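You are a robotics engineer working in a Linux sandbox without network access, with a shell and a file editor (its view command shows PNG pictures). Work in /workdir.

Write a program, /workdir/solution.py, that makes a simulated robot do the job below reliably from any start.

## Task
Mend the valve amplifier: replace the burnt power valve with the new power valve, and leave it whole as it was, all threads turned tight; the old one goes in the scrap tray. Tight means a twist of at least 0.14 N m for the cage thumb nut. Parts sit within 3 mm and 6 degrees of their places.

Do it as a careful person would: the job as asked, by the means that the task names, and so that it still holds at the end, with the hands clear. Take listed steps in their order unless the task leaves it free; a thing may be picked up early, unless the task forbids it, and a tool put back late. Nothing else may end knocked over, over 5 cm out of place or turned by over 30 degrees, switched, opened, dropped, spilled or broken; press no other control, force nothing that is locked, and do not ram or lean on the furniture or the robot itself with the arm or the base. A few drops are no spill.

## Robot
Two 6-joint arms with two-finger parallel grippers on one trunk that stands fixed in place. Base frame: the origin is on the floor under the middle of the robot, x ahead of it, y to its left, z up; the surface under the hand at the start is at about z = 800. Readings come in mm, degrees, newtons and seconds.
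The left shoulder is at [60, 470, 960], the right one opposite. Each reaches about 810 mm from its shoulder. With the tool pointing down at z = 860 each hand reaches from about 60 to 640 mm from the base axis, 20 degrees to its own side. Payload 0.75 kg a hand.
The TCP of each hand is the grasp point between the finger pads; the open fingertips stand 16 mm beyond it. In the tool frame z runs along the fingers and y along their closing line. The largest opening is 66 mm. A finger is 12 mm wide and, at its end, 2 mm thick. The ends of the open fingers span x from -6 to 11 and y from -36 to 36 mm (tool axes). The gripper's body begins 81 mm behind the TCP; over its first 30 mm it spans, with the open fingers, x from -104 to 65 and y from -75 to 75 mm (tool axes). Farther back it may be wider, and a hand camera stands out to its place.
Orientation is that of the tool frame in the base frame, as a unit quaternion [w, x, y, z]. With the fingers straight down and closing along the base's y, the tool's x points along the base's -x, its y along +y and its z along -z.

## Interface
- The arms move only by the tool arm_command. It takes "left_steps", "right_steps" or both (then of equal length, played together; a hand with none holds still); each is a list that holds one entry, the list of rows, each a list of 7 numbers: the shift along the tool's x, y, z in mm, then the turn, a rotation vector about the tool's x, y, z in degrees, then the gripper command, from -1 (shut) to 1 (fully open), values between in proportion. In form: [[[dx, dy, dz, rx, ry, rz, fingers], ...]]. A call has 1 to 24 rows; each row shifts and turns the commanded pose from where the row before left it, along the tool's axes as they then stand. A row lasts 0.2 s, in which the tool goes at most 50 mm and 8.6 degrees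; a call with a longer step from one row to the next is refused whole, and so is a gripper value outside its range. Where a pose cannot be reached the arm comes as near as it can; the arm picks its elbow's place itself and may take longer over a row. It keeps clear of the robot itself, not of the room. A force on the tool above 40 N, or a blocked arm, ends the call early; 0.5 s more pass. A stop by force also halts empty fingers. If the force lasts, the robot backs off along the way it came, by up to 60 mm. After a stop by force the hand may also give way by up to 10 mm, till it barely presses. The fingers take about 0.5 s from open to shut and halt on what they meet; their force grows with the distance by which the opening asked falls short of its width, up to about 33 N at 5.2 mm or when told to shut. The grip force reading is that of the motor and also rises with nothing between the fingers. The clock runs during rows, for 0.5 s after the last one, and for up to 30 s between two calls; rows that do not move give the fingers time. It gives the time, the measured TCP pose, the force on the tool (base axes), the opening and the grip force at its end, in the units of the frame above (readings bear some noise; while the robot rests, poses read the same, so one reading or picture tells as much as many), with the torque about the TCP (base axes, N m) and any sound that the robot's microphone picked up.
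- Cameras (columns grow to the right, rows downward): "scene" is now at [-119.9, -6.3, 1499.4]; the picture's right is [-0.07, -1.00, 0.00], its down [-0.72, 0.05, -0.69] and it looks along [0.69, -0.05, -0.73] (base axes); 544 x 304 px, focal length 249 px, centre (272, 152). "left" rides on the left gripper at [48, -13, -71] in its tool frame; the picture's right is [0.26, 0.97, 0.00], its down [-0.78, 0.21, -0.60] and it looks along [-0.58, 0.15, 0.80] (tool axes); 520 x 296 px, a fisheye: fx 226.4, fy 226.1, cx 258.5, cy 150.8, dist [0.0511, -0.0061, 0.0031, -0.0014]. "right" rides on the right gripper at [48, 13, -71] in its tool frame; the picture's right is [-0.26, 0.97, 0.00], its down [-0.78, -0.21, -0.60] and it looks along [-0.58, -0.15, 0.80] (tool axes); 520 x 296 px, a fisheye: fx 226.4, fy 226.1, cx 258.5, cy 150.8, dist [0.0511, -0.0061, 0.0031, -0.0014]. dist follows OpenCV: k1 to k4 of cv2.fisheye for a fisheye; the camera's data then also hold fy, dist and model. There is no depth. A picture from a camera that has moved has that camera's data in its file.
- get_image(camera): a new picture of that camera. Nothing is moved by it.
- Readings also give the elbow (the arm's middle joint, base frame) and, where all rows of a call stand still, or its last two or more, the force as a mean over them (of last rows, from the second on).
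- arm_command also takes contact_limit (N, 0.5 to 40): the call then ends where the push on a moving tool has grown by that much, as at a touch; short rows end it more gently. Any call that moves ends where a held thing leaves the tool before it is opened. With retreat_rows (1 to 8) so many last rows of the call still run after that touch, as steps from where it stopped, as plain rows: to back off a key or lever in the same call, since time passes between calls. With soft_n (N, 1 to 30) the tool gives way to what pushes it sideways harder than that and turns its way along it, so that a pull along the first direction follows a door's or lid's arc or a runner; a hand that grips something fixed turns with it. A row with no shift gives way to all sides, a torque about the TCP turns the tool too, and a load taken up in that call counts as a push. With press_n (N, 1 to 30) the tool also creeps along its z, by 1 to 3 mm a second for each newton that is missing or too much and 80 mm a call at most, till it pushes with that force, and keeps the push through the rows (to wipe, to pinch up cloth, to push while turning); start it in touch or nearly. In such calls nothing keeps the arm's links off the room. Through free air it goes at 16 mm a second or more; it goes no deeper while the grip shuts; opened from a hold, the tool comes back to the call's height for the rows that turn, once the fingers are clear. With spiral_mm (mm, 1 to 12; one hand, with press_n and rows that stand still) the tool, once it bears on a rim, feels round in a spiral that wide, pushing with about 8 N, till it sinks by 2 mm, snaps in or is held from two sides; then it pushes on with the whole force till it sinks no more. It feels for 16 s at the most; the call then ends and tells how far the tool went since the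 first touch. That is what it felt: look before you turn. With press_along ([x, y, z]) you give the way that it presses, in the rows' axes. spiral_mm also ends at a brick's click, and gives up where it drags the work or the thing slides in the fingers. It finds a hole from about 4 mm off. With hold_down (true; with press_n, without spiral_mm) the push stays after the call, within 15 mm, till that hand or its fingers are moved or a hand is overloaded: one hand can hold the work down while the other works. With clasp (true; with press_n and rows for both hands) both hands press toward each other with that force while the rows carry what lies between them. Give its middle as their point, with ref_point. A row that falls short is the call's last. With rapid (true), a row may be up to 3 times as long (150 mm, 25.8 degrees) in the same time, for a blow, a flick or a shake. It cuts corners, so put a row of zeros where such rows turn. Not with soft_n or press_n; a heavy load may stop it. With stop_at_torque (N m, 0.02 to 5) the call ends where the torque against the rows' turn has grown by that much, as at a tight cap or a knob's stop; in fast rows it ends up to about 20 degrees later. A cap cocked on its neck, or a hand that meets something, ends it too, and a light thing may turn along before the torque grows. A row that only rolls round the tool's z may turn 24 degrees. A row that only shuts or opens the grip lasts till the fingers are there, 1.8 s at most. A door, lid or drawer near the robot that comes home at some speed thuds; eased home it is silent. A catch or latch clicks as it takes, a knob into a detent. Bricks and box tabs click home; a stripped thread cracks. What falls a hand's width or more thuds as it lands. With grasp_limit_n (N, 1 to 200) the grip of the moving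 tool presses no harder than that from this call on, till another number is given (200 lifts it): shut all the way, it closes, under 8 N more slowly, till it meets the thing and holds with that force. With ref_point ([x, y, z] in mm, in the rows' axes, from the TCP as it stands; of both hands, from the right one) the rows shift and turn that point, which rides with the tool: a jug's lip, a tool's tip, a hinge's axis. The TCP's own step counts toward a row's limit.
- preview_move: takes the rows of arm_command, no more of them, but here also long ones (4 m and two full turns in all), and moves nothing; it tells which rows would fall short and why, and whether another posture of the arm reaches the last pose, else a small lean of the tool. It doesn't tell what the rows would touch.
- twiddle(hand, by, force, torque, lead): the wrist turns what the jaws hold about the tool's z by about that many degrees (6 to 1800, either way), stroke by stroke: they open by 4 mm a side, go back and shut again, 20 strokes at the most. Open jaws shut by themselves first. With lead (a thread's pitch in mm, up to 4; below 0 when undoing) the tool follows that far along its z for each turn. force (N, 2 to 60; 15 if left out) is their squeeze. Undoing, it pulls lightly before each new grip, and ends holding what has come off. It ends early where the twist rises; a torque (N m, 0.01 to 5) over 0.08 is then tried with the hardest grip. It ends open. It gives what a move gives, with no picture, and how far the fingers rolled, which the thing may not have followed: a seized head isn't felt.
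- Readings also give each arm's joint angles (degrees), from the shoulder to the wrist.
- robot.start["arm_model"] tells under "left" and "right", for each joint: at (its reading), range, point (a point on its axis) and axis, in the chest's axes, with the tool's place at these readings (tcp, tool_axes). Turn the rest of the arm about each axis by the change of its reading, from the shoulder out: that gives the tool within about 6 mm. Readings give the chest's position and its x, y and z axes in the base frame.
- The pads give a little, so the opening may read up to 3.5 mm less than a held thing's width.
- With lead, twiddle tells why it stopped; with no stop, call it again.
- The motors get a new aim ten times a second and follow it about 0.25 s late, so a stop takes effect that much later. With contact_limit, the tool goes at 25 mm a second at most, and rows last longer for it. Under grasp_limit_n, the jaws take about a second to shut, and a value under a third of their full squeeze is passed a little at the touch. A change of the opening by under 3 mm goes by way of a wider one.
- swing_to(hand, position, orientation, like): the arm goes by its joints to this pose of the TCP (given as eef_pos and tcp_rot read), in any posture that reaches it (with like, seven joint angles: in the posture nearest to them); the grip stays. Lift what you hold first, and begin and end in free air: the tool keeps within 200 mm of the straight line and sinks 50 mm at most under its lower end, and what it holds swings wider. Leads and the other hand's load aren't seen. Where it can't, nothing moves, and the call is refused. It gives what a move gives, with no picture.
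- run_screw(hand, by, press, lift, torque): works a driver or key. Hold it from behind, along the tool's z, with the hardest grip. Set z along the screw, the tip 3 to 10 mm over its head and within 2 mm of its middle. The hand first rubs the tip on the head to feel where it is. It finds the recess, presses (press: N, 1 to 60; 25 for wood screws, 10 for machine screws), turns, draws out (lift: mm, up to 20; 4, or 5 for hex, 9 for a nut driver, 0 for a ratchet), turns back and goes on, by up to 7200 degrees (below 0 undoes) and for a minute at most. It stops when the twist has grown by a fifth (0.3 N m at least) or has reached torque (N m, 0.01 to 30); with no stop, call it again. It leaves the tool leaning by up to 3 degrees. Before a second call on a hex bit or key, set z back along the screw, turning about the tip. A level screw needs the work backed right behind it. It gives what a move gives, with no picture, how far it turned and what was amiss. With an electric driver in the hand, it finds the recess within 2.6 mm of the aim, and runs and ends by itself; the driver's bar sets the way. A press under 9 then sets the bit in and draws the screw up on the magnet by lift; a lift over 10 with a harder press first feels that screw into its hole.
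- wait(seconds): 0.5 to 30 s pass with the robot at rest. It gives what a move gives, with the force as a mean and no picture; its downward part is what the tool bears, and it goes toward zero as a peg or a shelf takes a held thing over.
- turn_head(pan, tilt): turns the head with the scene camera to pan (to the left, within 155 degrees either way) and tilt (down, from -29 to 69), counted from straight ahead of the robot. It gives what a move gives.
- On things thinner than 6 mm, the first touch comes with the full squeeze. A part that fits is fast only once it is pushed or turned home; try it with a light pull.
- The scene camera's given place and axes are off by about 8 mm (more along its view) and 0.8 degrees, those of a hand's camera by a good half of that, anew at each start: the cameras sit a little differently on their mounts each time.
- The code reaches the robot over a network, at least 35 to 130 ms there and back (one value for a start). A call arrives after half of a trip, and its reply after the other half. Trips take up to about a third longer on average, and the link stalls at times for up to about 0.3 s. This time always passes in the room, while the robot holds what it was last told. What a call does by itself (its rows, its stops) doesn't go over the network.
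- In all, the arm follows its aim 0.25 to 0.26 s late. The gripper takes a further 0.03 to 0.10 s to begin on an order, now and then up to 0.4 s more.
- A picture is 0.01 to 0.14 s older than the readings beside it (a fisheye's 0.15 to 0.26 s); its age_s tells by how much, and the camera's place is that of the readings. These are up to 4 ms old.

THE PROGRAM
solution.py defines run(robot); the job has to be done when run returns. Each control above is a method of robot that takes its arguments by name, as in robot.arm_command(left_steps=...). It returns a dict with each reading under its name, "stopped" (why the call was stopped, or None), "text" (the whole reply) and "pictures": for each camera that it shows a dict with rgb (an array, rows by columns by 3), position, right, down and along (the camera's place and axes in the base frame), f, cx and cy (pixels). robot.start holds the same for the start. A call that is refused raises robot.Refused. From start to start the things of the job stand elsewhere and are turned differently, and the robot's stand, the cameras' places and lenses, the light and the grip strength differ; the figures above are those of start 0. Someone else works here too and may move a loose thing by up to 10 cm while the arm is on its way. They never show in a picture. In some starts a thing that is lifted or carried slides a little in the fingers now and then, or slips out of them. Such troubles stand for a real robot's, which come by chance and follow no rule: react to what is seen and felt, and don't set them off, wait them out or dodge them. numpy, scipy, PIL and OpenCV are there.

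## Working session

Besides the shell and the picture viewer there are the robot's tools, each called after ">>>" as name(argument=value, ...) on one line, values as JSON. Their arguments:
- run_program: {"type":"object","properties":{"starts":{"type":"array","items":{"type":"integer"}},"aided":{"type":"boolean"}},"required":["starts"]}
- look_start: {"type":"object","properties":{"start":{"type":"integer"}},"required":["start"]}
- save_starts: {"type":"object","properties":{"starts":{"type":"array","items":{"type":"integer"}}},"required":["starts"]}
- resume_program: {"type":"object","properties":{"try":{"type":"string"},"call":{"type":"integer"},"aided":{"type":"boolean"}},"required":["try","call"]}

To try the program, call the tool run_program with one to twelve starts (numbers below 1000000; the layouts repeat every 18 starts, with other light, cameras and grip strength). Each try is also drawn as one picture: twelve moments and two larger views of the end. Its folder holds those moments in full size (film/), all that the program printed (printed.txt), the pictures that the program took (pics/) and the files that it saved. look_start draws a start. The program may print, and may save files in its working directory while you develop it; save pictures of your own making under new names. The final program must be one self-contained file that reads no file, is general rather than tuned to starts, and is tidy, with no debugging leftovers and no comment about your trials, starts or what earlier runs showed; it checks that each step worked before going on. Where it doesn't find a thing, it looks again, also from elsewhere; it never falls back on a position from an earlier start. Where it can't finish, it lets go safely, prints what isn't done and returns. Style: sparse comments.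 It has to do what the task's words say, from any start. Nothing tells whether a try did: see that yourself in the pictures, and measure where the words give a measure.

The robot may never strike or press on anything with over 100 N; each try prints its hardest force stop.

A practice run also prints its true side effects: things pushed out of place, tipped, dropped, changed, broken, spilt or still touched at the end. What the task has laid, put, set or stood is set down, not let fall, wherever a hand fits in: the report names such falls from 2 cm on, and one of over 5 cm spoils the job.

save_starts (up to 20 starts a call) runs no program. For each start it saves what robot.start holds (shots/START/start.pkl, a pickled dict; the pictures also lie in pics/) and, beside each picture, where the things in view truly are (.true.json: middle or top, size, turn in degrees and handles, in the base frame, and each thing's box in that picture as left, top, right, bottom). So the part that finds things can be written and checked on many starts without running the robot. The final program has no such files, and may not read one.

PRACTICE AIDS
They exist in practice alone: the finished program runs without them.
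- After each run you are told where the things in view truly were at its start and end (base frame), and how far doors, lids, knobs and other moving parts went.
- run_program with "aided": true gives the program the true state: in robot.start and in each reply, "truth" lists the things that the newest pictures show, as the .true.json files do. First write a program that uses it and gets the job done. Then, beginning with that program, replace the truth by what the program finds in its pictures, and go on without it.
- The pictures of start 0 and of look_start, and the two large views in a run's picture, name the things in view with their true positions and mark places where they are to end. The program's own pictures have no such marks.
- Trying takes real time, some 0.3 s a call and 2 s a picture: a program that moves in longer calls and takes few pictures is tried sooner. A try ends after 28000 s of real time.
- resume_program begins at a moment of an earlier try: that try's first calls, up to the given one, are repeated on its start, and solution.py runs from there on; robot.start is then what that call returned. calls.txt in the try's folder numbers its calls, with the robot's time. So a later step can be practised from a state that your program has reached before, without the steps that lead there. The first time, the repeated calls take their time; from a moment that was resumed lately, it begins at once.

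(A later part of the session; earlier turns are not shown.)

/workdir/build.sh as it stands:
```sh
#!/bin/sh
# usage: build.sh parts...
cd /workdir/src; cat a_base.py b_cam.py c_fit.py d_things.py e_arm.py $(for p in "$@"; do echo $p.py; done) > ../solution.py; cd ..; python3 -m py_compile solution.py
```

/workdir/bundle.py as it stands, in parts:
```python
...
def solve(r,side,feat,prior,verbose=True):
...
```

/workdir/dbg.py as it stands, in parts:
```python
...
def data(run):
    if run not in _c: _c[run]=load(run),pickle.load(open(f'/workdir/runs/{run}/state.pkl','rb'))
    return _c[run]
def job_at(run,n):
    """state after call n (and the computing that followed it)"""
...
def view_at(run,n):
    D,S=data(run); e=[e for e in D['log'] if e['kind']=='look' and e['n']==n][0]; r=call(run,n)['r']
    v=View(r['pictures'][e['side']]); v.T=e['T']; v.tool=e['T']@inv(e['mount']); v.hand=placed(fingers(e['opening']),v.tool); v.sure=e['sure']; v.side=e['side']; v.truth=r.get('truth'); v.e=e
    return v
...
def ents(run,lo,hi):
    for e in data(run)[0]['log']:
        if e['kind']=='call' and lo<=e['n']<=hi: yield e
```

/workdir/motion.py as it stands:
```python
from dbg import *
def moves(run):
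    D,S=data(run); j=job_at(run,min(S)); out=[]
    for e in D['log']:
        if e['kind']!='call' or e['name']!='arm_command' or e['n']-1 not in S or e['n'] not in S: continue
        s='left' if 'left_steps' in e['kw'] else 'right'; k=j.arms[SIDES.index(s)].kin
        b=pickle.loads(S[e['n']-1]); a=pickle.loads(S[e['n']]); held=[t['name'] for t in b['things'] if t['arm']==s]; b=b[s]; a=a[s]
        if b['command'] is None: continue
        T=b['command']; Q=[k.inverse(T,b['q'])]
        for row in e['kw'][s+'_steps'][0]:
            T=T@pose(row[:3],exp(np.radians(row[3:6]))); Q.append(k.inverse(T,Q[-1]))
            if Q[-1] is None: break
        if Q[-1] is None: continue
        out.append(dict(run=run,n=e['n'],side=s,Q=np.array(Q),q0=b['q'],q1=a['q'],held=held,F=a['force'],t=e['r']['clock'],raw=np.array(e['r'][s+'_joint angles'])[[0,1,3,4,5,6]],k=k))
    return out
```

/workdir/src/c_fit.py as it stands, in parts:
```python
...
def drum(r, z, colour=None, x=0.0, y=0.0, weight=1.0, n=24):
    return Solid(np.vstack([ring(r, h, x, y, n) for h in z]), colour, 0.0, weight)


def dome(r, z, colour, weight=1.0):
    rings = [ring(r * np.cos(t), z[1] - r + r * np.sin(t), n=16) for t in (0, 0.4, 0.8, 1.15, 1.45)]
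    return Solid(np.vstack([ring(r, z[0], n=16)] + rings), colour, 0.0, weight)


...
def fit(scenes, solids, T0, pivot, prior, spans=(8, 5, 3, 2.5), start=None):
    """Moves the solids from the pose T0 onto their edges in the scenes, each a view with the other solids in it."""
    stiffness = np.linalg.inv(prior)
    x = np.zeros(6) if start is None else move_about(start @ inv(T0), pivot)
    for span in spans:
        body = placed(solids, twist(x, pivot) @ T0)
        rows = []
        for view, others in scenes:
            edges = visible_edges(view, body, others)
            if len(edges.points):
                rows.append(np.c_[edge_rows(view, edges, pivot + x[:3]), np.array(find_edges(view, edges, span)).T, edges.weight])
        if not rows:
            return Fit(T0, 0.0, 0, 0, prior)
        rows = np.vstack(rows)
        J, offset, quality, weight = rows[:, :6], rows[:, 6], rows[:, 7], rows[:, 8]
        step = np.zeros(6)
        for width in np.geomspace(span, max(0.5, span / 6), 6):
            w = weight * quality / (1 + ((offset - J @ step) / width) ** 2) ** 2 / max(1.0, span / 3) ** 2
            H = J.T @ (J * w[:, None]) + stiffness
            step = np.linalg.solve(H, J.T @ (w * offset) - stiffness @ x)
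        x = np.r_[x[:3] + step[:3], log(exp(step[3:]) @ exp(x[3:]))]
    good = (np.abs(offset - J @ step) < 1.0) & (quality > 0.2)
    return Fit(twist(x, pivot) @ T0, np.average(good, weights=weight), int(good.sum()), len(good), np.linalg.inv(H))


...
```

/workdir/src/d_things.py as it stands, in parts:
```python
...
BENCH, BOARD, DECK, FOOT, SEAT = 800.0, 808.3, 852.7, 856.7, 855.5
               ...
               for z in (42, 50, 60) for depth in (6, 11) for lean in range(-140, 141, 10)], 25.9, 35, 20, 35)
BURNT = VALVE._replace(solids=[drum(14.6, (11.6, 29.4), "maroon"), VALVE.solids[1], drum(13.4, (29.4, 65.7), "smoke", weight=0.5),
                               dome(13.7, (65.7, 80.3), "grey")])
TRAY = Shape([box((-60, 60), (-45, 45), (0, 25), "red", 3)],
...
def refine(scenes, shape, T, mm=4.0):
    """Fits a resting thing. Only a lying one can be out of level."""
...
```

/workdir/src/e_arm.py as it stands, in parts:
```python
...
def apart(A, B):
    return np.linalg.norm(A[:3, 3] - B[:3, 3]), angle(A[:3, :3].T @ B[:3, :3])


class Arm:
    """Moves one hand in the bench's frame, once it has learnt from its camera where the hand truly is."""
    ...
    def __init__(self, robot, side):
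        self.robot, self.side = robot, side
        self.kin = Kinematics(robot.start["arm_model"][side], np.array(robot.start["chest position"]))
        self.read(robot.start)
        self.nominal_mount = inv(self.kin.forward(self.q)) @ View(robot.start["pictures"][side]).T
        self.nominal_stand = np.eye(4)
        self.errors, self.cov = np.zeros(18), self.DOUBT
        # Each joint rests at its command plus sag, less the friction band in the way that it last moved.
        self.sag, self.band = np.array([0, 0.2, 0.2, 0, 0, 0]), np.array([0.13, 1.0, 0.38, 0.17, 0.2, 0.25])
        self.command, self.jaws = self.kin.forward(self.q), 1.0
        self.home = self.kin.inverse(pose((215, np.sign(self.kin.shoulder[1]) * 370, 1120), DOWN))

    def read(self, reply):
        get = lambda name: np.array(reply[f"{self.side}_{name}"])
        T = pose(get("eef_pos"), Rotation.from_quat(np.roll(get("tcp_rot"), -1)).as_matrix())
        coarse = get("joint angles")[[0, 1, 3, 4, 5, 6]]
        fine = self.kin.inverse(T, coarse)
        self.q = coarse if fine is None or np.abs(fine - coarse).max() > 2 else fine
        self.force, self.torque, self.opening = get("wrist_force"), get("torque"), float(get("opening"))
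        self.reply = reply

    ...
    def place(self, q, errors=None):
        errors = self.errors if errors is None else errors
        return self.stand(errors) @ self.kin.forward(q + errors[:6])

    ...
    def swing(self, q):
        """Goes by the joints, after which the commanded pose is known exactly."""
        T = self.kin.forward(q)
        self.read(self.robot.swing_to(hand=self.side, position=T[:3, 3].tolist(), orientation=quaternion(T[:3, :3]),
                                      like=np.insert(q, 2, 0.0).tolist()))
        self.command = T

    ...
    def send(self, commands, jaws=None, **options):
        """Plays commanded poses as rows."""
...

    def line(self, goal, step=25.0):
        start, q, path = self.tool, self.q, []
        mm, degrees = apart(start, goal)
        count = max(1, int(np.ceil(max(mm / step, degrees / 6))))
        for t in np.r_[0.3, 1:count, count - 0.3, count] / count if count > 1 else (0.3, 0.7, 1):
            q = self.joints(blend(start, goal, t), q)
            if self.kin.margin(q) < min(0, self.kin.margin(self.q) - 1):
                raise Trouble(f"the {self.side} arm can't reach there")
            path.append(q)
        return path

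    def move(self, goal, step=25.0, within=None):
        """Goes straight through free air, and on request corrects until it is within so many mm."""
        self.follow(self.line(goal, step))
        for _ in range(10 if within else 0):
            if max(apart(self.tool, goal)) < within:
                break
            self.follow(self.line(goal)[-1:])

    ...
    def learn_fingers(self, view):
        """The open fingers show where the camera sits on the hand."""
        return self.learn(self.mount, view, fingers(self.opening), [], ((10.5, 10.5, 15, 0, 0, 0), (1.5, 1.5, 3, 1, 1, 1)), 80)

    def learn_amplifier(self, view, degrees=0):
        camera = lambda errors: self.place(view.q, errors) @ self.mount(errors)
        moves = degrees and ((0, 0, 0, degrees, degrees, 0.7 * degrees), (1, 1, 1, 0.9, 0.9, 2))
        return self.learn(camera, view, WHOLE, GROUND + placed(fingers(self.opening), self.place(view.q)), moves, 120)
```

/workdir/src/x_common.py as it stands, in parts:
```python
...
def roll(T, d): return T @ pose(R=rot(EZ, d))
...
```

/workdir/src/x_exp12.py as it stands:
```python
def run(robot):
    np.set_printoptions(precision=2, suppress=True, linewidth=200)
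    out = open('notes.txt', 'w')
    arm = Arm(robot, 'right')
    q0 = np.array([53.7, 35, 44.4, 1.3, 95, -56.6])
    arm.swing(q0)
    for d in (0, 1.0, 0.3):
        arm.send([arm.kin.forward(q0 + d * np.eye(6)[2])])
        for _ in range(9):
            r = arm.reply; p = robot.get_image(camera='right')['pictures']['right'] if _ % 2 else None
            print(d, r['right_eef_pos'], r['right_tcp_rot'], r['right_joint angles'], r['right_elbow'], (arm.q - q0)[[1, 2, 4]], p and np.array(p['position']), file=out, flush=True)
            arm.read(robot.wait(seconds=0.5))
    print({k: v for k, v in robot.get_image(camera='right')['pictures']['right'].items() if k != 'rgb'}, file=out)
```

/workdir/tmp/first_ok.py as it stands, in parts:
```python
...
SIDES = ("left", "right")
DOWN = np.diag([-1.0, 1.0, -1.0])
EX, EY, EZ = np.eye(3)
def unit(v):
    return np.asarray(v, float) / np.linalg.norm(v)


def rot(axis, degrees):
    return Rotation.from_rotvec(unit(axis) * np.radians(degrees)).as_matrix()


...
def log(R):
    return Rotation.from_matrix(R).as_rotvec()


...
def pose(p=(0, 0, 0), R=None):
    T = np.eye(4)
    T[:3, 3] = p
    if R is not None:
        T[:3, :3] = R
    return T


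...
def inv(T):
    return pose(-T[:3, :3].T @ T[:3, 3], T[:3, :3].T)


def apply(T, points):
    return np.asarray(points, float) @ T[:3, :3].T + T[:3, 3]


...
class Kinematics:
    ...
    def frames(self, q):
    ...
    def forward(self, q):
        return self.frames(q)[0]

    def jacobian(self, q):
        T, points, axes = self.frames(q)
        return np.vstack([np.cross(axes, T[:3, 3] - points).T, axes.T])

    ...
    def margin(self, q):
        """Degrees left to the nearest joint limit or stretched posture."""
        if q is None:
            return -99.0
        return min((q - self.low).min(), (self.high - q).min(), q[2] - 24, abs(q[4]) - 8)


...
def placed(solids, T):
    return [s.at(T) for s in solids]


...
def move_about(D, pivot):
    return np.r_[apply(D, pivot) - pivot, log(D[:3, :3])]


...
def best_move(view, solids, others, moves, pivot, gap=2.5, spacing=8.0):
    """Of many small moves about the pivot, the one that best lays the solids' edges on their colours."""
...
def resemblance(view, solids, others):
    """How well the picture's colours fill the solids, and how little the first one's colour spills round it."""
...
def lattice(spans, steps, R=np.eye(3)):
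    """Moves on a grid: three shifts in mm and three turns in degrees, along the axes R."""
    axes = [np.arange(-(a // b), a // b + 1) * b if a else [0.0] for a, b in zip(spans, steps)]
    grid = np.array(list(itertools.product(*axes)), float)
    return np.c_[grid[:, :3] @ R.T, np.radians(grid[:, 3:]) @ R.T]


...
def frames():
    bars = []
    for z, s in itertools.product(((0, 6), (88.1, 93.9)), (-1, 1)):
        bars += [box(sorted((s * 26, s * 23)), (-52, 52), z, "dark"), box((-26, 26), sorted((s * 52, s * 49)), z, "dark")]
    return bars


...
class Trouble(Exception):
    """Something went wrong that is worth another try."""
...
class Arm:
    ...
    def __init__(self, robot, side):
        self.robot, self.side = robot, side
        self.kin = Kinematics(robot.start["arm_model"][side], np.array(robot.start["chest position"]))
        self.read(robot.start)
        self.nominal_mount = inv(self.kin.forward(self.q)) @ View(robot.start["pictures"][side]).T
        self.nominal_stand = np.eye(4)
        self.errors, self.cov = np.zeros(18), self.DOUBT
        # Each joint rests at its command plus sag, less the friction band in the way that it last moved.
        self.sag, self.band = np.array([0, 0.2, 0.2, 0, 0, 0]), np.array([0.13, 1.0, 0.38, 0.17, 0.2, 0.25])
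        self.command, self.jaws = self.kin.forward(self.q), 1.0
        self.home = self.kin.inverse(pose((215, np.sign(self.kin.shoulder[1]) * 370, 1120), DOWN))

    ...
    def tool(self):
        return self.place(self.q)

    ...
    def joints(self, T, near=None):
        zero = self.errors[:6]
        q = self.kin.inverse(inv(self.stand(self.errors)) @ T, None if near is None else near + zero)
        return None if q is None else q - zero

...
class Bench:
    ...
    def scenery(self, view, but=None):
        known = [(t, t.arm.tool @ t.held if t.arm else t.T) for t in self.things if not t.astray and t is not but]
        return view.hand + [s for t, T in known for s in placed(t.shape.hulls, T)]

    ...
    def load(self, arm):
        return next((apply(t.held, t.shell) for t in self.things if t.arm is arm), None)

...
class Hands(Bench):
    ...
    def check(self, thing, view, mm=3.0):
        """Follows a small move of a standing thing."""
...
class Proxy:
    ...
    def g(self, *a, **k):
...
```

```bash
cd /workdir && cat runs/024_start0/notes.txt | tr -d ','
```

```text
0 [370.7 -37.5 1021.3] [-0.037 0.821 -0.57 -0.01] [53.9 35.3 0.0 45.0 1.2 95.4 -56.4] [191.0 -291.0 1170.2] [0.23 0.82 0.34] None
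0 [370.9 -37.4 1021.4] [-0.038 0.82 -0.571 -0.01] [53.8 35.4 0.0 45.0 1.2 95.4 -56.4] [191.0 -291.0 1170.2] [0.16 0.92 0.18] [ 374.2  -92.1 1088.6]
0 [371.1 -37.4 1021.5] [-0.038 0.82 -0.571 -0.01] [53.8 35.4 0.0 44.9 1.2 95.4 -56.4] [191.0 -291.0 1170.2] [0.21 0.82 0.24] None
0 [371.3 -37.3 1021.6] [-0.038 0.82 -0.571 -0.01] [53.8 35.4 0.0 44.9 1.2 95.4 -56.4] [191.0 -289.9 1169.8] [0.28 0.68 0.31] [ 374.6  -91.9 1088.7]
0 [371.4 -37.2 1021.6] [-0.038 0.82 -0.571 -0.01] [53.8 35.4 0.0 44.8 1.2 95.4 -56.4] [191.0 -289.9 1169.8] [0.33 0.6  0.35] None
0 [371.6 -37.1 1021.6] [-0.038 0.82 -0.571 -0.01] [53.8 35.5 0.0 44.8 1.2 95.4 -56.4] [191.0 -289.9 1169.8] [0.39 0.48 0.4 ] [ 374.6  -91.7 1088.7]
0 [371.7 -36.9 1021.5] [-0.039 0.82 -0.571 -0.01] [53.8 35.5 0.0 44.8 1.2 95.4 -56.4] [191.0 -289.9 1169.8] [0.33 0.62 0.21] None
0 [371.8 -36.9 1021.5] [-0.039 0.82 -0.571 -0.01] [53.8 35.5 0.0 44.7 1.2 95.4 -56.4] [192.0 -289.8 1169.8] [0.35 0.59 0.22] [ 374.8  -91.6 1088.7]
0 [371.9 -36.8 1021.4] [-0.039 0.82 -0.571 -0.01] [53.8 35.5 0.0 44.7 1.2 95.4 -56.4] [192.0 -289.8 1169.8] [0.39 0.54 0.23] None
1.0 [371.7 -37.5 1017.8] [-0.035 0.82 -0.571 -0.01] [53.8 35.6 0.0 45.3 1.2 95.3 -56.4] [192.2 -289.8 1169.0] [0.5  1.02 0.1 ] None
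1.0 [371.7 -37.6 1017.6] [-0.034 0.82 -0.571 -0.01] [53.8 35.6 0.0 45.3 1.2 95.3 -56.4] [192.2 -289.8 1169.0] [0.59 0.88 0.25] [ 375.2  -91.9 1085. ]
1.0 [371.7 -37.6 1017.3] [-0.034 0.82 -0.571 -0.01] [53.8 35.6 0.0 45.3 1.2 95.3 -56.4] [192.2 -289.8 1169.0] [0.58 0.97 0.18] None
1.0 [371.4 -37.9 1016.9] [-0.034 0.82 -0.571 -0.01] [53.8 35.6 0.0 45.3 1.2 95.3 -56.4] [192.2 -289.8 1169.0] [ 0.42  1.32 -0.01] [ 375.3  -91.9 1084.6]
1.0 [371.4 -37.9 1016.7] [-0.033 0.82 -0.571 -0.01] [53.8 35.7 0.0 45.3 1.2 95.3 -56.4] [192.2 -289.8 1169.0] [0.54 1.14 0.16] None
1.0 [371.4 -38.0 1016.5] [-0.033 0.82 -0.571 -0.01] [53.8 35.7 0.0 45.3 1.2 95.3 -56.4] [192.2 -289.8 1169.0] [0.5  1.25 0.09] [ 375.2  -91.9 1084.1]
1.0 [371.4 -37.8 1016.6] [-0.033 0.82 -0.571 -0.01] [53.8 35.7 0.0 45.3 1.2 95.3 -56.4] [192.2 -289.8 1169.0] [0.56 1.12 0.16] None
1.0 [371.5 -37.8 1016.5] [-0.033 0.82 -0.571 -0.01] [53.8 35.7 0.0 45.3 1.2 95.3 -56.4] [192.2 -289.8 1169.0] [0.58 1.12 0.15] [ 375.3  -91.9 1083.7]
1.0 [371.5 -37.8 1016.2] [-0.033 0.82 -0.571 -0.01] [53.8 35.7 0.0 45.3 1.2 95.3 -56.5] [192.2 -289.8 1169.0] [0.56 1.2  0.08] None
0.3 [372.2 -36.9 1017.0] [-0.036 0.82 -0.571 -0.01] [53.8 35.8 0.0 45.1 1.2 95.1 -56.5] [192.2 -289.8 1169.0] [ 0.58  1.03 -0.11] None
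0.3 [372.3 -36.8 1016.9] [-0.036 0.82 -0.571 -0.01] [53.8 35.8 0.0 45.1 1.2 95.1 -56.5] [192.2 -289.8 1169.0] [ 0.62  0.98 -0.1 ] [ 375.7  -91.2 1084.3]
0.3 [372.2 -36.8 1016.8] [-0.036 0.82 -0.571 -0.01] [53.8 35.8 0.0 45.1 1.2 95.0 -56.5] [192.2 -289.8 1169.0] [ 0.6   1.04 -0.14] None
0.3 [372.2 -36.8 1016.7] [-0.036 0.82 -0.571 -0.01] [53.8 35.8 0.0 45.1 1.2 95.0 -56.5] [192.2 -289.8 1169.0] [ 0.59  1.07 -0.16] [ 375.7  -91.1 1084.1]
0.3 [372.2 -36.7 1016.6] [-0.036 0.82 -0.571 -0.01] [53.8 35.8 0.0 45.2 1.2 95.0 -56.5] [192.2 -289.8 1169.0] [ 0.61  1.05 -0.16] None
0.3 [372.2 -36.7 1016.5] [-0.036 0.82 -0.571 -0.01] [53.8 35.8 0.0 45.2 1.2 95.0 -56.5] [191.9 -289.0 1168.9] [ 0.61  1.08 -0.19] [ 375.7  -91.  1083.9]
0.3 [372.1 -36.6 1016.4] [-0.036 0.82 -0.571 -0.01] [53.8 35.8 0.0 45.2 1.2 95.0 -56.5] [192.1 -289.1 1168.0] [ 0.61  1.1  -0.21] None
0.3 [372.1 -36.5 1016.3] [-0.036 0.82 -0.571 -0.01] [53.8 35.8 0.0 45.2 1.2 95.0 -56.5] [192.1 -289.1 1168.0] [ 0.63  1.08 -0.21] [ 375.7  -91.  1083.8]
0.3 [372.1 -36.5 1016.2] [-0.036 0.82 -0.571 -0.01] [53.8 35.8 0.0 45.2 1.2 95.0 -56.5] [192.1 -289.1 1168.0] [ 0.63  1.11 -0.23] None
{'position': array([ 375.7  -90.9 1083.5]) 'right': array([-0.99 -0.1  -0.03]) 'down': array([-0.09  0.76  0.65]) 'along': array([-0.04  0.65 -0.76]) 'f': 226.4 'cx': 258.5 'cy': 150.8 'fy': 226.1 'dist': array([ 0.05 -0.01  0.   -0.  ]) 'model': 'fisheye' 'age_s': 0.189}
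```

```bash
cd /workdir && cat > t.py <<'E'
from motion import *
from scipy.optimize import least_squares
runs=['022_start0','020_start0','020_start1','020_start2']
rows=[]
for r in runs:
    j=job_at(r,min(data(r)[1]))
    for e in ents(r,0,9999):
        if e['name']=='arm_command':
            s='left' if 'left_steps' in e['kw'] else 'right'; k=j.arms[SIDES.index(s)].kin
            q=np.array(e['r'][s+'_joint angles'])[[0,1,3,4,5,6]]
            T=pose(e['r'][s+'_eef_pos'],Rotation.from_quat(np.roll(e['r'][s+'_tcp_rot'],-1)).as_matrix()); F,P,A=k.frames(q)
            rows.append((r,s,T[:3,3]-F[:3,3],np.degrees(log(T[:3,:3]@F[:3,:3].T)),F[:3,2],unit(P[3]-P[2]),unit(P[2]-P[0])))
for r in runs:
    for s in SIDES:
        d=np.array([x[2] for x in rows if x[:2]==(r,s)]); w=np.array([x[3] for x in rows if x[:2]==(r,s)])
        print(r,s,len(d),d.mean(0),d.std(0),w.mean(0),w.std(0))
A=np.vstack([np.c_[np.eye(3),x[4],x[5],x[6]] for x in rows]); b=np.concatenate([x[2] for x in rows]); c=np.linalg.lstsq(A,b,rcond=None)[0]; print(c,(b-A@c).std())
print(data(runs[1])[0]['start']['arm_model']['left']['point'],data(runs[1])[0]['start']['chest position'],data(runs[2])[0]['start']['chest position'])
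E
python3 t.py
```

```text
022_start0 left 99 [-0.2   0.22 -0.07] [0.22 0.23 0.29] [-0.05 -0.    0.05] [0.06 0.05 0.06]
022_start0 right 243 [-0.11 -0.21  0.02] [0.3  0.25 0.37] [ 0.03  0.01 -0.04] [0.08 0.06 0.06]
020_start0 left 109 [-0.15  0.3  -0.13] [0.27 0.23 0.32] [-0.04  0.    0.05] [0.07 0.06 0.06]
020_start0 right 190 [-0.07 -0.26 -0.02] [0.26 0.26 0.34] [ 0.02  0.   -0.04] [0.07 0.06 0.07]
020_start1 left 291 [-0.26  0.36  0.16] [0.28 0.24 0.31] [-0.   -0.01  0.04] [0.07 0.06 0.07]
020_start1 right 21 [-0.16 -0.15  0.23] [0.3  0.27 0.45] [ 0.04  0.   -0.03] [0.06 0.08 0.05]
020_start2 left 116 [-0.26  0.19  0.24] [0.26 0.24 0.33] [-0.05 -0.    0.04] [0.07 0.06 0.06]
020_start2 right 187 [-0.18 -0.23  0.3 ] [0.3  0.26 0.34] [ 0.03 -0.   -0.04] [0.07 0.07 0.06]
[ 0.03  0.07  0.1  -0.05 -0.24 -0.18] 0.30249028095109076
[[60.0, 470.0, -48.0], [60.0, 470.0, 0.0], [60.0, 470.0, 0.0], [129.7, 385.1, 285.4], [256.6, 230.5, 285.3], [320.1, 153.3, 285.2], [319.5, 154.1, 180.5]] [-0.1, -0.0, 960.2] [0.0, -0.1, 960.0]
```

```bash
cd /workdir && cat >> motion.py <<'E'
def fused(k,r,s):
    q=np.array(r[s+'_joint angles'])[[0,1,3,4,5,6]]
    T=pose(r[s+'_eef_pos'],Rotation.from_quat(np.roll(r[s+'_tcp_rot'],-1)).as_matrix()); F=k.forward(q)
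    W=np.repeat([1/0.3,1/np.radians(0.06)],3); J=k.jacobian(q)*np.radians(0.03)*W[:,None]
    return q+0.03*np.linalg.solve(J.T@J+np.eye(6),J.T@(W*np.r_[T[:3,3]-F[:3,3],log(T[:3,:3]@F[:3,:3].T)]))
def moves2(run):
    M=moves(run); last={}; Q0={}
    for e in ents(run,0,9999):
        if 'left_eef_pos' in e['r']: Q0[e['n']]=(last,e['r']); last=e['r']
    out=[]
    for m in M:
        a,b=Q0[m['n']]
        if a: m['q0']=fused(m['k'],a,m['side']); m['q1']=fused(m['k'],b,m['side']); m['o']=b[m['side']+'_opening']; out.append(m)
    return out
E
cat > t.py <<'E'
from motion import *
from scipy.optimize import least_squares
runs=['022_start0','020_start1','020_start2','017_start6']
def arms_(m,q):
    T,P,A=m['k'].frames(q); g=lambda j,p:np.cross(A[j],p-P[j])[2]/-300
    return [[1,g(j,P[2]) if j<2 else 0,g(j,P[3]) if j<3 else 0,g(j,T[:3,3]-100*T[:3,2]),g(j,T[:3,3])*('cage' in m['held'])] for j in range(6)]
for r in runs[:3]:
  M=moves2(r)
  for s in SIDES:
    S=[m for m in M if m['side']==s and len(m['Q'])>3 and abs(m['F'][2])<3.5 and (m['held'] or m['o']>30) and np.abs(m['Q'][-2]-m['Q'][-3]).max()<1e-3 and np.abs(m['Q'][-1]-m['Q'][-2]).max()>0.02]
    if len(S)<30: continue
    X=np.array([arms_(m,m['q1']) for m in S])
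    for j in range(6):
        def res(p):
            out=[]
            for m,x in zip(S,X):
                q=m['q0'][j]; sag=x[j]@p[:5]; band=p[5]+p[6]*sag
                for c in m['Q'][1:,j]: q=np.clip(q,c+sag-band,c+sag+band)
                out.append(m['q1'][j]-q)
            return np.r_[out,0.05*p[:5],0.05*p[6]]
        f=least_squares(res,[0,0,0,0,0,[0.13,1.0,0.38,0.17,0.2,0.25][j],0],loss='soft_l1',f_scale=0.1); e=res(f.x)[:-6]
        print(r,s,j,len(S),f.x,'mad %.3f sd %.3f'%(np.median(np.abs(e)),e.std()))
E
python3 t.py
```

```text
022_start0 right 0 95 [ 0.03  0.   -0.   -0.   -0.    0.17  0.  ] mad 0.013 sd 0.052
022_start0 right 1 95 [ 1.71  1.51 -0.35 -0.16  0.04  0.13  0.61] mad 0.030 sd 0.128
022_start0 right 2 95 [-0.62 -0.   -0.7   1.47  0.29  0.36  0.26] mad 0.085 sd 0.303
022_start0 right 3 95 [-0.11  0.   -0.   -0.22 -0.51  0.12 -0.62] mad 0.078 sd 0.262
022_start0 right 4 95 [-0.28  0.    0.   -1.05  0.59 -0.06 -0.65] mad 0.142 sd 0.250
022_start0 right 5 95 [ 0.11 -0.   -0.    0.    0.    0.53  0.  ] mad 0.117 sd 0.341
020_start1 left 0 127 [-0.01 -0.    0.   -0.    0.    0.18  0.  ] mad 0.047 sd 0.104
020_start1 left 1 127 [0.68 0.95 0.04 0.08 0.02 0.67 0.36] mad 0.068 sd 0.143
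020_start1 left 2 127 [-0.15  0.    0.94 -0.36  0.18  0.29  0.57] mad 0.115 sd 0.224
020_start1 left 3 127 [-0.04  0.   -0.    0.94 -0.05  0.14  0.08] mad 0.065 sd 0.109
020_start1 left 4 127 [-0.13  0.    0.    0.08 -1.75  0.29  1.44] mad 0.141 sd 0.208
020_start1 left 5 127 [0.03 0.   0.   0.   0.   0.17 0.  ] mad 0.110 sd 0.168
020_start2 right 0 89 [ 0.02 -0.    0.   -0.    0.    0.22 -0.  ] mad 0.040 sd 0.087
020_start2 right 1 89 [ 0.48  1.23 -0.19  0.39 -0.05  0.23  0.6 ] mad 0.044 sd 0.148
020_start2 right 2 89 [ 0.75  0.   -1.68  1.    0.29  0.27  0.58] mad 0.158 sd 0.304
020_start2 right 3 89 [-0.05 -0.   -0.    1.53  0.34  0.15  0.2 ] mad 0.056 sd 0.113
020_start2 right 4 89 [0.03 0.   0.   0.49 0.71 0.23 0.96] mad 0.152 sd 0.232
020_start2 right 5 89 [ 0.02  0.   -0.    0.    0.    0.23 -0.  ] mad 0.103 sd 0.200
```

```bash
cd /workdir && python3 - <<'E'
s=open('src/e_arm.py').read()
a=s.index('        coarse = get("joint angles")'); b=s.index('        self.force, self.torque')
s=s[:a]+'''        # The pose and the joint angles are both rounded; together they tell more than either.
        q, weights = get("joint angles")[[0, 1, 3, 4, 5, 6]], np.repeat([1 / 0.3, 1 / np.radians(0.06)], 3)
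        J, F = self.kin.jacobian(q) * np.radians(0.03) * weights[:, None], self.kin.forward(q)
        self.q = q + 0.03 * np.linalg.solve(J.T @ J + np.eye(6), J.T @ (weights * move_about(T @ inv(F), F[:3, 3])))
'''+s[b:]
open('src/e_arm.py','w').write(s)
E
cat > src/x_exp12.py <<'E'

def make(hold, adapt, dead, gain):
    def follow(self, path, free=True):
        way, last, commands = np.zeros(6), self.q, []
        if not adapt:
            self.band = np.array([0.17, 0.25, 0.3, 0.14, 0.2, 0.2]) + np.array([0, 0.55, 0.3, 0, 0, 0]) * np.abs(self.sag)
        for q in path:
            way, last = np.clip(way + (q - last) / dead, -1, 1), q
            commands.append(self.kin.forward(q - self.sag + way * self.band))
        self.send(commands + commands[-1:] * hold + [self.kin.forward(last - self.sag)])
        miss = np.clip(self.q - last, -1.5, 1.5)
        self.sag = self.sag + gain * miss * np.abs(way)
        self.band = np.clip(self.band - 0.2 * miss * way, 0.05, 2.0)
        self.miss = miss
    return follow

def run(robot):
    np.set_printoptions(precision=2, suppress=True, linewidth=200)
    out = open('notes.txt', 'w')
    arm = Arm(robot, 'right')
    arm.swing(arm.home)
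    for args in ((1, True, 0.06, 0.6), (1, False, 0.06, 0.6), (3, False, 0.06, 0.6), (3, False, 0.12, 0.4), (2, True, 0.12, 0.4)):
        Arm.follow = make(*args); rng = np.random.default_rng(1); E = []; M = []
        for p, lean in (((390, -10, 1010), 0), ((330, -200, 1000), 40), ((420, -330, 980), -10)):
            T = pose(p, rot(EZ, -30) @ rot(EY, -lean) @ DOWN)
            arm.move(T)
            for k in range(4):
                goal = pose(rng.normal(0, (2, 2, 6))) @ T
                e = []
                for i in range(4):
                    arm.follow(arm.line(goal, 8) if i == 0 else arm.line(goal)[-1:]); e.append(apart(arm.tool, goal)[0]); M.append(arm.miss)
                E.append(e)
        E = np.array(E); print(args, 'median', np.median(E, 0), 'max', E.max(0), 'share<0.7', (E < 0.7).mean(0), 'miss', np.std(M, 0), 'sag', arm.sag, 'band', arm.band, file=out, flush=True)
E
./build.sh x_exp12
```

```text
(no output)
```

>>> run_program(starts=[0])

```text
start 0: the program crashed; ended at 2 s after 1 calls; force stops 0; side effects: none; picture: runs/025_start0/film.png
truly, at the start (base frame, mm): valve cage middle [355.0, 80.0, 900.0], turned -90.0 degrees; power valve middle [355.0, 107.0, 895.0], turned -90.0 degrees; power valve middle [490.0, -143.0, 839.0], turned 159.0 degrees; cage thumb nut middle [355.0, 168.0, 864.0], turned -90.0 degrees; cage thumb nut middle [355.0, -8.0, 864.0], turned -90.0 degrees; burnt power valve middle [355.0, 53.0, 895.0], turned -90.0 degrees; scrap tray top [352.0, -142.0, 813.0], turned 121.0 degrees; valve amplifier middle [375.0, 80.0, 854.0], turned -90.0 degrees; amplifier service board middle [360.0, 80.0, 812.0], turned -90.0 degrees; scrap tray middle [352.0, -142.0, 821.0], turned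 121.0 degrees; pickup bobbin middle [525.0, 90.0, 807.0], turned -87.0 degrees; cell tester middle [550.0, 230.0, 814.0], turned -90.0 degrees; pickup bobbin middle [575.0, 90.0, 807.0], turned -88.0 degrees; guitar bridge middle [530.0, -25.0, 806.0], turned -90.0 degrees; jack plug middle [518.0, 350.0, 807.0], turned -90.0 degrees; pick punch lever middle [553.0, -250.0, 880.0], turned to -0.0 degrees (shut 0.0, open 10.0)
truly, at the end (base frame, mm): valve cage middle [355.0, 80.0, 900.0], turned -90.0 degrees; power valve middle [355.0, 107.0, 895.0], turned -90.0 degrees; power valve middle [490.0, -143.0, 839.0], turned 159.0 degrees; cage thumb nut middle [355.0, 168.0, 864.0], turned -90.0 degrees; cage thumb nut middle [355.0, -8.0, 864.0], turned -90.0 degrees; burnt power valve middle [355.0, 53.0, 895.0], turned -90.0 degrees; scrap tray top [352.0, -142.0, 813.0], turned 121.0 degrees; valve amplifier middle [375.0, 80.0, 854.0], turned -90.0 degrees; amplifier service board middle [360.0, 80.0, 812.0], turned -90.0 degrees; pickup bobbin middle [525.0, 90.0, 807.0], turned -87.0 degrees; cell tester middle [550.0, 230.0, 814.0], turned -90.0 degrees; pickup bobbin middle [575.0, 90.0, 807.0], turned -88.0 degrees; guitar bridge middle [530.0, -25.0, 806.0], turned -90.0 degrees; jack plug middle [518.0, 350.0, 807.0], turned -90.0 degrees; scrap tray middle [352.0, -142.0, 821.0], turned 121.0 degrees; amplifier valve middle [644.0, 130.0, 829.0], turned -90.0 degrees
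truly, parts that move: pick punch lever turns from 0 (shut) to 10 (open) degrees: -0 at the start, -0 to -0 on the way, -0 at the end
Traceback (most recent call last):
  File "solution.py", line 790, in run
    arm.move(T)
    ~~~~~~~~^^^
  File "solution.py", line 723, in move
    self.follow(self.line(goal, step))
                ~~~~~~~~~^^^^^^^^^^^^
  File "solution.py", line 717, in line
    raise Trouble(f"the {self.side} arm can't reach there")
<run_path>.Trouble: the right arm can't reach there
```

```bash
cd /workdir && cat runs/025_start0/notes.txt | tr -d ','
```

```text
(no output)
```

```bash
cd /workdir && sed -i 's/((390, -10, 1010), 0), ((330, -200, 1000), 40), ((420, -330, 980), -10)/((360, -60, 990), 0), ((330, -200, 1000), 40), ((420, -330, 980), 0)/; s/            arm.move(T)$/            arm.swing(arm.joints(T)); arm.move(T)/' src/x_exp12.py && ./build.sh x_exp12 && python3 - <<'E'
from dbg import *
a=Arm(type('R',(),dict(start=data('020_start0')[0]['start'])),'right')
for p, lean in (((360, -60, 990), 0), ((330, -200, 1000), 40), ((420, -330, 980), 0)):
    q=a.joints(pose(p, rot(EZ, -30) @ rot(EY, -lean) @ DOWN)); print(q,a.kin.margin(q))
E
```

```text
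[53.8  31.56 57.43  0.   91.01 83.8 ] 33.43325046970718
[ 64.56   5.28 104.28 -40.93  77.98 106.18] 48.018449761301525
[21.25  6.77 96.98  0.   76.25 51.25] 49.75488426072245
```

>>> run_program(starts=[0])

```text
start 0: the program ran to its end; ended at 416 s after 271 calls; force stops 0; side effects: none; picture: runs/026_start0/film.png
truly, at the start (base frame, mm): valve cage middle [355.0, 80.0, 900.0], turned -90.0 degrees; power valve middle [355.0, 107.0, 895.0], turned -90.0 degrees; power valve middle [490.0, -143.0, 839.0], turned 159.0 degrees; cage thumb nut middle [355.0, 168.0, 864.0], turned -90.0 degrees; cage thumb nut middle [355.0, -8.0, 864.0], turned -90.0 degrees; burnt power valve middle [355.0, 53.0, 895.0], turned -90.0 degrees; scrap tray top [352.0, -142.0, 813.0], turned 121.0 degrees; valve amplifier middle [375.0, 80.0, 854.0], turned -90.0 degrees; amplifier service board middle [360.0, 80.0, 812.0], turned -90.0 degrees; scrap tray middle [352.0, -142.0, 821.0], turned 121.0 degrees; pickup bobbin middle [525.0, 90.0, 807.0], turned -87.0 degrees; cell tester middle [550.0, 230.0, 814.0], turned -90.0 degrees; pickup bobbin middle [575.0, 90.0, 807.0], turned -88.0 degrees; guitar bridge middle [530.0, -25.0, 806.0], turned -90.0 degrees; jack plug middle [518.0, 350.0, 807.0], turned -90.0 degrees; pick punch lever middle [553.0, -250.0, 880.0], turned to -0.0 degrees (shut 0.0, open 10.0)
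truly, at the end (base frame, mm): valve cage middle [355.0, 80.0, 900.0], turned -90.0 degrees; power valve middle [355.0, 107.0, 895.0], turned -90.0 degrees; power valve middle [490.0, -143.0, 839.0], turned 159.0 degrees; cage thumb nut middle [355.0, 168.0, 864.0], turned -90.0 degrees; cage thumb nut middle [355.0, -8.0, 864.0], turned -90.0 degrees; burnt power valve middle [355.0, 53.0, 895.0], turned -90.0 degrees; scrap tray top [352.0, -142.0, 813.0], turned 121.0 degrees; pick punch lever middle [553.0, -250.0, 880.0], turned to -0.0 degrees (shut 0.0, open 10.0); felt polishing pad middle [550.0, -380.0, 820.0], turned -90.0 degrees; valve amplifier middle [375.0, 80.0, 854.0], turned -90.0 degrees; pick punch middle [585.0, -250.0, 837.0], turned -90.0 degrees; amplifier service board middle [360.0, 80.0, 812.0], turned -90.0 degrees; scrap tray middle [352.0, -142.0, 821.0], turned 121.0 degrees; plastic card middle [540.0, -140.0, 801.0], turned -89.0 degrees; wax tin middle [660.0, -385.0, 810.0], turned -90.0 degrees; plastic card middle [605.0, -140.0, 801.0], turned -91.0 degrees
truly, parts that move: pick punch lever turns from 0 (shut) to 10 (open) degrees: -0 at the start, -0 to -0 on the way, -0 at the end
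```

```bash
cd /workdir && cat runs/026_start0/notes.txt | tr -d ','
```

```text
(1 True 0.06 0.6) median [1.24 0.69 0.96 0.87] max [9.22 7.02 3.53 3.04] share<0.7 [0.17 0.5  0.33 0.33] miss [0.06 0.2  0.18 0.09 0.15 0.16] sag [ 0.03  1.21  0.2   0.19  0.25 -0.16] band [0.17 1.14 0.43 0.23 0.15 0.13]
(1 False 0.06 0.6) median [1.13 0.99 1.02 0.99] max [3.51 2.74 2.48 1.49] share<0.7 [0.17 0.25 0.25 0.33] miss [0.09 0.13 0.17 0.11 0.17 0.16] sag [-0.07  1.07  0.04 -0.02  0.24 -0.07] band [0.16 0.84 0.31 0.16 0.2  0.2 ]
(3 False 0.06 0.6) median [1.53 0.95 0.75 0.74] max [3.91 1.24 1.37 2.41] share<0.7 [0.08 0.33 0.5  0.5 ] miss [0.06 0.14 0.14 0.07 0.13 0.19] sag [ 0.04  1.24  0.37  0.01  0.09 -0.05] band [0.17 0.83 0.41 0.14 0.21 0.16]
(3 False 0.12 0.4) median [1.2  1.17 1.17 1.01] max [3.89 2.95 3.02 1.97] share<0.7 [0.08 0.17 0.17 0.33] miss [0.05 0.19 0.15 0.1  0.13 0.14] sag [ 0.06  1.1   0.15  0.01  0.16 -0.07] band [0.17 0.86 0.43 0.14 0.26 0.16]
(2 True 0.12 0.4) median [1.5  0.92 0.99 0.75] max [6.02 2.54 1.29 3.34] share<0.7 [0.17 0.25 0.08 0.42] miss [0.08 0.13 0.17 0.11 0.15 0.15] sag [ 0.06  1.19  0.04 -0.08  0.31  0.19] band [0.15 1.09 0.54 0.17 0.18 0.12]
```

```bash
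cd /workdir && python3 - <<'E'
s=open('src/e_arm.py').read()
a=s.index('        # Each joint rests at its command'); b=s.index('        self.command, self.jaws = self.kin.forward(self.q), 1.0')
s=s[:a]+'''        self.sag = np.array([0, 0.2, 0.2, 0, 0, 0])
'''+s[b:]
a=s.index('    def follow('); b=s.index('    def line(')
s=s[:a]+'''    def follow(self, path, free=True):
        """Follows joint angles. A joint rests at its command plus its sag, less its friction, which grows with the load."""
        friction = (0.17, 0.25, 0.3, 0.14, 0.2, 0.2) + np.abs(self.sag) * (0, 0.55, 0.3, 0, 0, 0)
        way, last, commands = np.zeros(6), self.q, []
        for q in path:
            way, last = np.clip(way + (q - last) / 0.06, -1, 1), q
            commands.append(self.kin.forward(q - self.sag + way * friction))
        self.send(commands + commands[-1:] + ([commands[-1], self.kin.forward(last - self.sag)] if free else []))
        if free:
            self.sag = self.sag + 0.6 * np.clip(self.q - last, -1.5, 1.5) * np.abs(way)

'''+s[b:]
s=s.replace('''and on request corrects until it is within so many mm."""''','''and on request corrects until it is within so many mm to the sides."""''')
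s=s.replace('''            if max(apart(self.tool, goal)) < within:
''','''            if max(np.linalg.norm((self.tool - goal)[:3, 3] * (1, 1, 0.45)), apart(self.tool, goal)[1]) < within:
''')
open('src/e_arm.py','w').write(s)

s=open('src/c_fit.py').read()
s=s.replace('''        J, offset, quality, weight = rows[:, :6], rows[:, 6], rows[:, 7], rows[:, 8]
''','''        # Close up, a pixel is finer than the shapes are known.
        grain = np.maximum(0.6 * np.linalg.norm(rows[:, :3], axis=1), 1)
        J, offset, quality, weight = rows[:, :6] / grain[:, None], rows[:, 6] / grain, rows[:, 7], rows[:, 8]
''')
open('src/c_fit.py','w').write(s)
s=open('src/d_things.py').read()
s=s.replace('drum(13.4, (29.4, 65.7), "smoke", weight=0.5)','drum(12.8, (29.4, 65.7), "smoke", weight=0.3)').replace('drum(14.6, (11.6, 29.4), "maroon")','drum(14.8, (11.6, 29.4), "maroon")').replace('dome(13.7, (65.7, 80.3), "grey")','dome(13.6, (65.7, 80.2), "grey", 0.5)')
open('src/d_things.py','w').write(s)
E
cat > t.py <<'E'
from dbg import *
for r,ns in (('022_start0',(345,353)),('020_start1',(325,339,353)),('020_start2',(355,359))):
  for n in ns:
    j=job_at(r,n-1); v=view_at(r,n); t=j.old; T=j.amp.T@pose((0,-27,SEAT)); j.things[7].T=T
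    oth=j.scenery(v,t)
    for mm in (0.4,3):
        f=refine([(v,oth)],BURNT,T,mm); print(r,n,mm,f.count,round(f.share,2),(inv(T)@f.T)[:3,3],end=' | ')
    print()
# calibration with the new weighting
for r in ('020_start0','020_start1','020_start2'):
  j=job_at(r,60)
  for a in j.arms:
    ns=[e['n'] for e in data(r)[0]['log'] if e['kind']=='look' and e['side']==a.side and e['n']<56][1:11]
    V=[view_at(r,n) for n in ns]; old=a.errors.copy(); a.cov=a.DOUBT; a.opening=66
    for v in V: v.q=v.e['q']
    ok=[a.learn_fingers(V[0])]+[a.learn_amplifier(v) for v in V]
    print(r,a.side,sum(ok),[round(apart(a.place(v.q),a.place(v.q,old))[0],2) for v in V[:5]],(a.errors-old)[12:15])
E
python3 t.py
```

```text
022_start0 345 0.4 43 0.44 [-0.03  0.09  0.  ] | 022_start0 345 3 52 0.58 [-0.86  0.07  0.  ] | 
022_start0 353 0.4 66 0.45 [ 0.14 -0.08  0.02] | 022_start0 353 3 59 0.55 [ 1.68 -0.09  0.  ] | 
020_start1 325 0.4 37 0.41 [ 0.02 -0.15 -0.01] | 020_start1 325 3 39 0.5 [-2.07 -0.94 -0.01] | 
020_start1 339 0.4 25 0.36 [-0.04 -0.01 -0.01] | 020_start1 339 3 30 0.4 [-2.27 -0.61 -0.01] | 
020_start1 353 0.4 29 0.36 [-0.04  0.   -0.01] | 020_start1 353 3 29 0.38 [-0.77 -0.15 -0.  ] | 
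020_start2 355 0.4 39 0.4 [-0.11  0.13 -0.01] | 020_start2 355 3 44 0.5 [-1.74  0.29 -0.  ] | 
020_start2 359 0.4 76 0.62 [-0.3   0.23 -0.03] | 020_start2 359 3 78 0.62 [-0.81  0.23 -0.01] | 
020_start0 left 11 [np.float64(0.13), np.float64(0.15), np.float64(0.13), np.float64(0.11), np.float64(0.12)] [-0.05  0.05  0.16]
020_start0 right 11 [np.float64(0.14), np.float64(0.13), np.float64(0.12), np.float64(0.13), np.float64(0.12)] [-0.06 -0.02  0.12]
020_start1 left 11 [np.float64(0.13), np.float64(0.15), np.float64(0.13), np.float64(0.16), np.float64(0.14)] [-0.04  0.02  0.14]
020_start1 right 11 [np.float64(0.05), np.float64(0.04), np.float64(0.06), np.float64(0.04), np.float64(0.07)] [ 0.   -0.    0.05]
020_start2 left 11 [np.float64(0.35), np.float64(0.15), np.float64(0.21), np.float64(0.28), np.float64(0.14)] [ 0.04 -0.03  0.05]
020_start2 right 11 [np.float64(0.07), np.float64(0.09), np.float64(0.07), np.float64(0.11), np.float64(0.06)] [0.02 0.02 0.08]
```

```bash
cd /workdir && cat > t.py <<'E'
from dbg import *
import re
for r in ('022_start0','020_start1','020_start2'):
  for l in open(f'runs/{r}/notes.txt'):
    m=re.match(r'  \[(\d+)\] check(?:\((burnt valve|new valve|scrap tray|cage|thumb nut)| !! Trouble..the (burnt valve))',l)
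    if not m: continue
    n=int(m[1]); name=m[2] or m[3]
    if m[3] and n>345: continue
    j=job_at(r,n); v=view_at(r,n)
    ts=[t for t in j.things if t.name==name and t.T is not None]; t=min(ts,key=lambda t:np.linalg.norm(t.T[:3,3]-v.tool[:3,3]))
    oth=j.scenery(v,t); out=[]
    for d in ((0,0,0),(12,0,0),(0,12,0),(-30,20,0),(40,-50,0)):
        T=pose(d)@t.T; c=apply(T,t.centre)
        T=best_move(v,placed(t.shape.solids,T),oth,lattice((6,6,0,0,0,0),(1,)*6),c)[0]@T
        f=refine([(v,oth)],t.shape,T,3); out.append('%3d %.2f %.2f'%(f.count,f.share,resemblance(v,placed(t.shape.solids,f.T),oth)))
    print(r[-6:],n,name[:9].ljust(9),' | '.join(out))
E
python3 t.py
```

```text
start0 340 scrap tra  72 0.86 0.88 |  39 0.48 0.78 |  72 0.86 0.88 |   1 0.01 0.30 |  16 0.23 0.22
start0 345 burnt val  44 0.49 0.72 |  41 0.43 0.72 |  45 0.48 0.70 |   8 0.06 0.05 |   2 0.02 0.00
start0 353 burnt val  55 0.53 0.76 |  52 0.52 0.77 |  20 0.12 0.49 |  16 0.13 0.00 |   0 0.00 0.00
start0 364 scrap tra  60 0.68 0.36 |  28 0.33 0.26 |  36 0.52 0.26 |   0 0.00 0.12 |   2 0.20 0.02
start0 376 burnt val  63 0.55 0.16 |  16 0.17 0.14 |  28 0.27 0.12 |   2 0.06 0.02 |   3 0.04 0.09
start0 379 new valve  43 0.68 0.70 |  43 0.68 0.69 |  43 0.68 0.69 |   4 0.03 0.01 |   2 0.01 0.00
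start0 382 new valve  65 0.71 0.75 |  19 0.13 0.40 |   8 0.09 0.39 |   3 0.04 0.02 |   2 0.07 0.00
start0 408 new valve  39 0.67 0.71 |  39 0.65 0.71 |  39 0.67 0.71 |   2 0.02 0.00 |   6 0.06 0.00
start0 411 cage      248 0.67 0.08 | 169 0.49 0.05 |  59 0.16 0.01 |  27 0.07 0.00 |  41 0.23 0.01
start0 414 cage      328 0.60 0.06 | 248 0.48 0.05 |  71 0.16 0.00 |  39 0.10 0.00 |  73 0.28 0.01
start0 463 cage      179 0.49 0.03 |  74 0.20 0.02 | 121 0.36 0.02 |  33 0.13 0.02 |  27 0.10 0.01
start0 467 thumb nut  26 0.87 0.79 |  27 0.90 0.79 |  26 0.87 0.79 |   0 0.00 0.00 |   4 0.57 0.00
start0 478 thumb nut  39 0.91 0.80 |   7 0.16 0.50 |  13 0.31 0.69 |   0 0.00 0.00 |   6 0.46 0.00
start0 617 thumb nut  27 0.90 0.81 |  20 0.67 0.80 |   3 0.10 0.22 |   4 0.13 0.00 |   0 0.00 0.00
start0 624 thumb nut  37 0.93 0.79 |   2 0.05 0.28 |   5 0.12 0.32 |   5 0.13 0.00 |   0 0.00 0.00
start1 75 thumb nut  30 0.91 0.79 |  30 0.91 0.79 |   9 0.27 0.38 |   0 0.00 0.00 |   0 0.00 0.00
start1 88 thumb nut  41 0.95 0.81 |   2 0.05 0.20 |   9 0.21 0.37 |   0 0.00 0.00 |   0 0.00 0.00
start1 176 thumb nut  29 0.94 0.79 |   3 0.10 0.24 |   5 0.16 0.05 |  10 0.32 0.00 |   0 0.00 0.00
start1 180 thumb nut  41 0.93 0.78 |   4 0.09 0.27 |   3 0.07 0.15 |  14 0.39 0.00 |   0 0.00 0.00
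start1 288 cage      130 0.43 0.05 |  56 0.25 0.00 |  98 0.29 0.03 |  35 0.11 0.01 |  10 0.09 0.00
start1 294 cage      166 0.49 0.02 |  72 0.25 0.00 | 143 0.39 0.02 |  37 0.11 0.00 |  16 0.10 0.00
start1 318 cage      247 0.71 0.07 | 202 0.53 0.03 |  77 0.22 0.01 |  31 0.14 0.00 |  56 0.20 0.01
start1 322 scrap tra  62 0.70 0.91 |  62 0.70 0.90 |  60 0.67 0.91 |  15 0.15 0.25 |   0 0.00 0.10
start1 325 burnt val  52 0.61 0.55 |  43 0.51 0.58 |  25 0.18 0.40 |   6 0.06 0.02 |   0 0.00 0.00
start1 330 scrap tra  62 0.70 0.80 |  36 0.42 0.69 |  32 0.40 0.60 |   0 0.00 0.15 |   0 0.00 0.12
start1 339 burnt val  24 0.35 0.48 |  16 0.21 0.53 |  15 0.11 0.43 |  10 0.06 0.04 |   0 0.00 0.00
start1 344 scrap tra  62 0.69 0.80 |  36 0.42 0.70 |  39 0.46 0.67 |   0 0.00 0.14 |   0 0.00 0.13
start1 358 scrap tra  63 0.71 0.80 |  36 0.43 0.69 |  40 0.49 0.67 |   0 0.00 0.16 |   0 0.00 0.12
start1 372 scrap tra  62 0.66 0.81 |  39 0.44 0.70 |  35 0.42 0.67 |   0 0.00 0.16 |   0 0.00 0.12
start1 386 scrap tra  67 0.71 0.81 |  68 0.74 0.81 |  40 0.47 0.66 |   0 0.00 0.21 |   0 0.00 0.12
start1 400 scrap tra  69 0.74 0.81 |  68 0.74 0.81 |  41 0.49 0.67 |   0 0.00 0.15 |   0 0.00 0.12
start1 414 scrap tra  69 0.73 0.81 |  39 0.44 0.70 |  43 0.51 0.67 |   1 0.01 0.22 |   0 0.00 0.13
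start2 69 thumb nut  28 0.90 0.79 |   2 0.06 0.11 |  28 0.90 0.79 |   0 0.00 0.00 |   4 0.13 0.00
start2 75 thumb nut  37 0.90 0.80 |   2 0.05 0.17 |   7 0.17 0.35 |   0 0.00 0.00 |   6 0.14 0.00
start2 195 thumb nut  25 0.81 0.74 |   2 0.06 0.12 |   2 0.06 0.29 |  11 0.34 0.00 |   0 0.00 0.00
start2 202 thumb nut  35 0.88 0.67 |   2 0.05 0.10 |   4 0.10 0.36 |  17 0.40 0.00 |   0 0.00 0.00
start2 311 cage      174 0.47 0.03 |  76 0.23 0.01 | 139 0.40 0.02 |  65 0.22 0.02 |  16 0.06 0.00
start2 319 cage      223 0.51 0.02 | 100 0.27 0.00 | 166 0.39 0.02 |  52 0.15 0.02 |  18 0.08 0.01
start2 348 cage      245 0.62 0.07 | 197 0.47 0.06 |  56 0.15 0.01 |  36 0.12 0.01 |  61 0.19 0.00
start2 352 scrap tra  72 0.76 0.83 |  72 0.76 0.83 |  53 0.55 0.72 |   0 0.00 0.17 |   0 0.00 0.14
start2 355 burnt val  42 0.50 0.80 |  45 0.53 0.81 |  25 0.27 0.70 |   9 0.07 0.04 |   2 0.02 0.00
start2 359 burnt val  78 0.62 0.80 |  16 0.14 0.45 |  30 0.17 0.51 |  11 0.07 0.09 |   0 0.00 0.00
```

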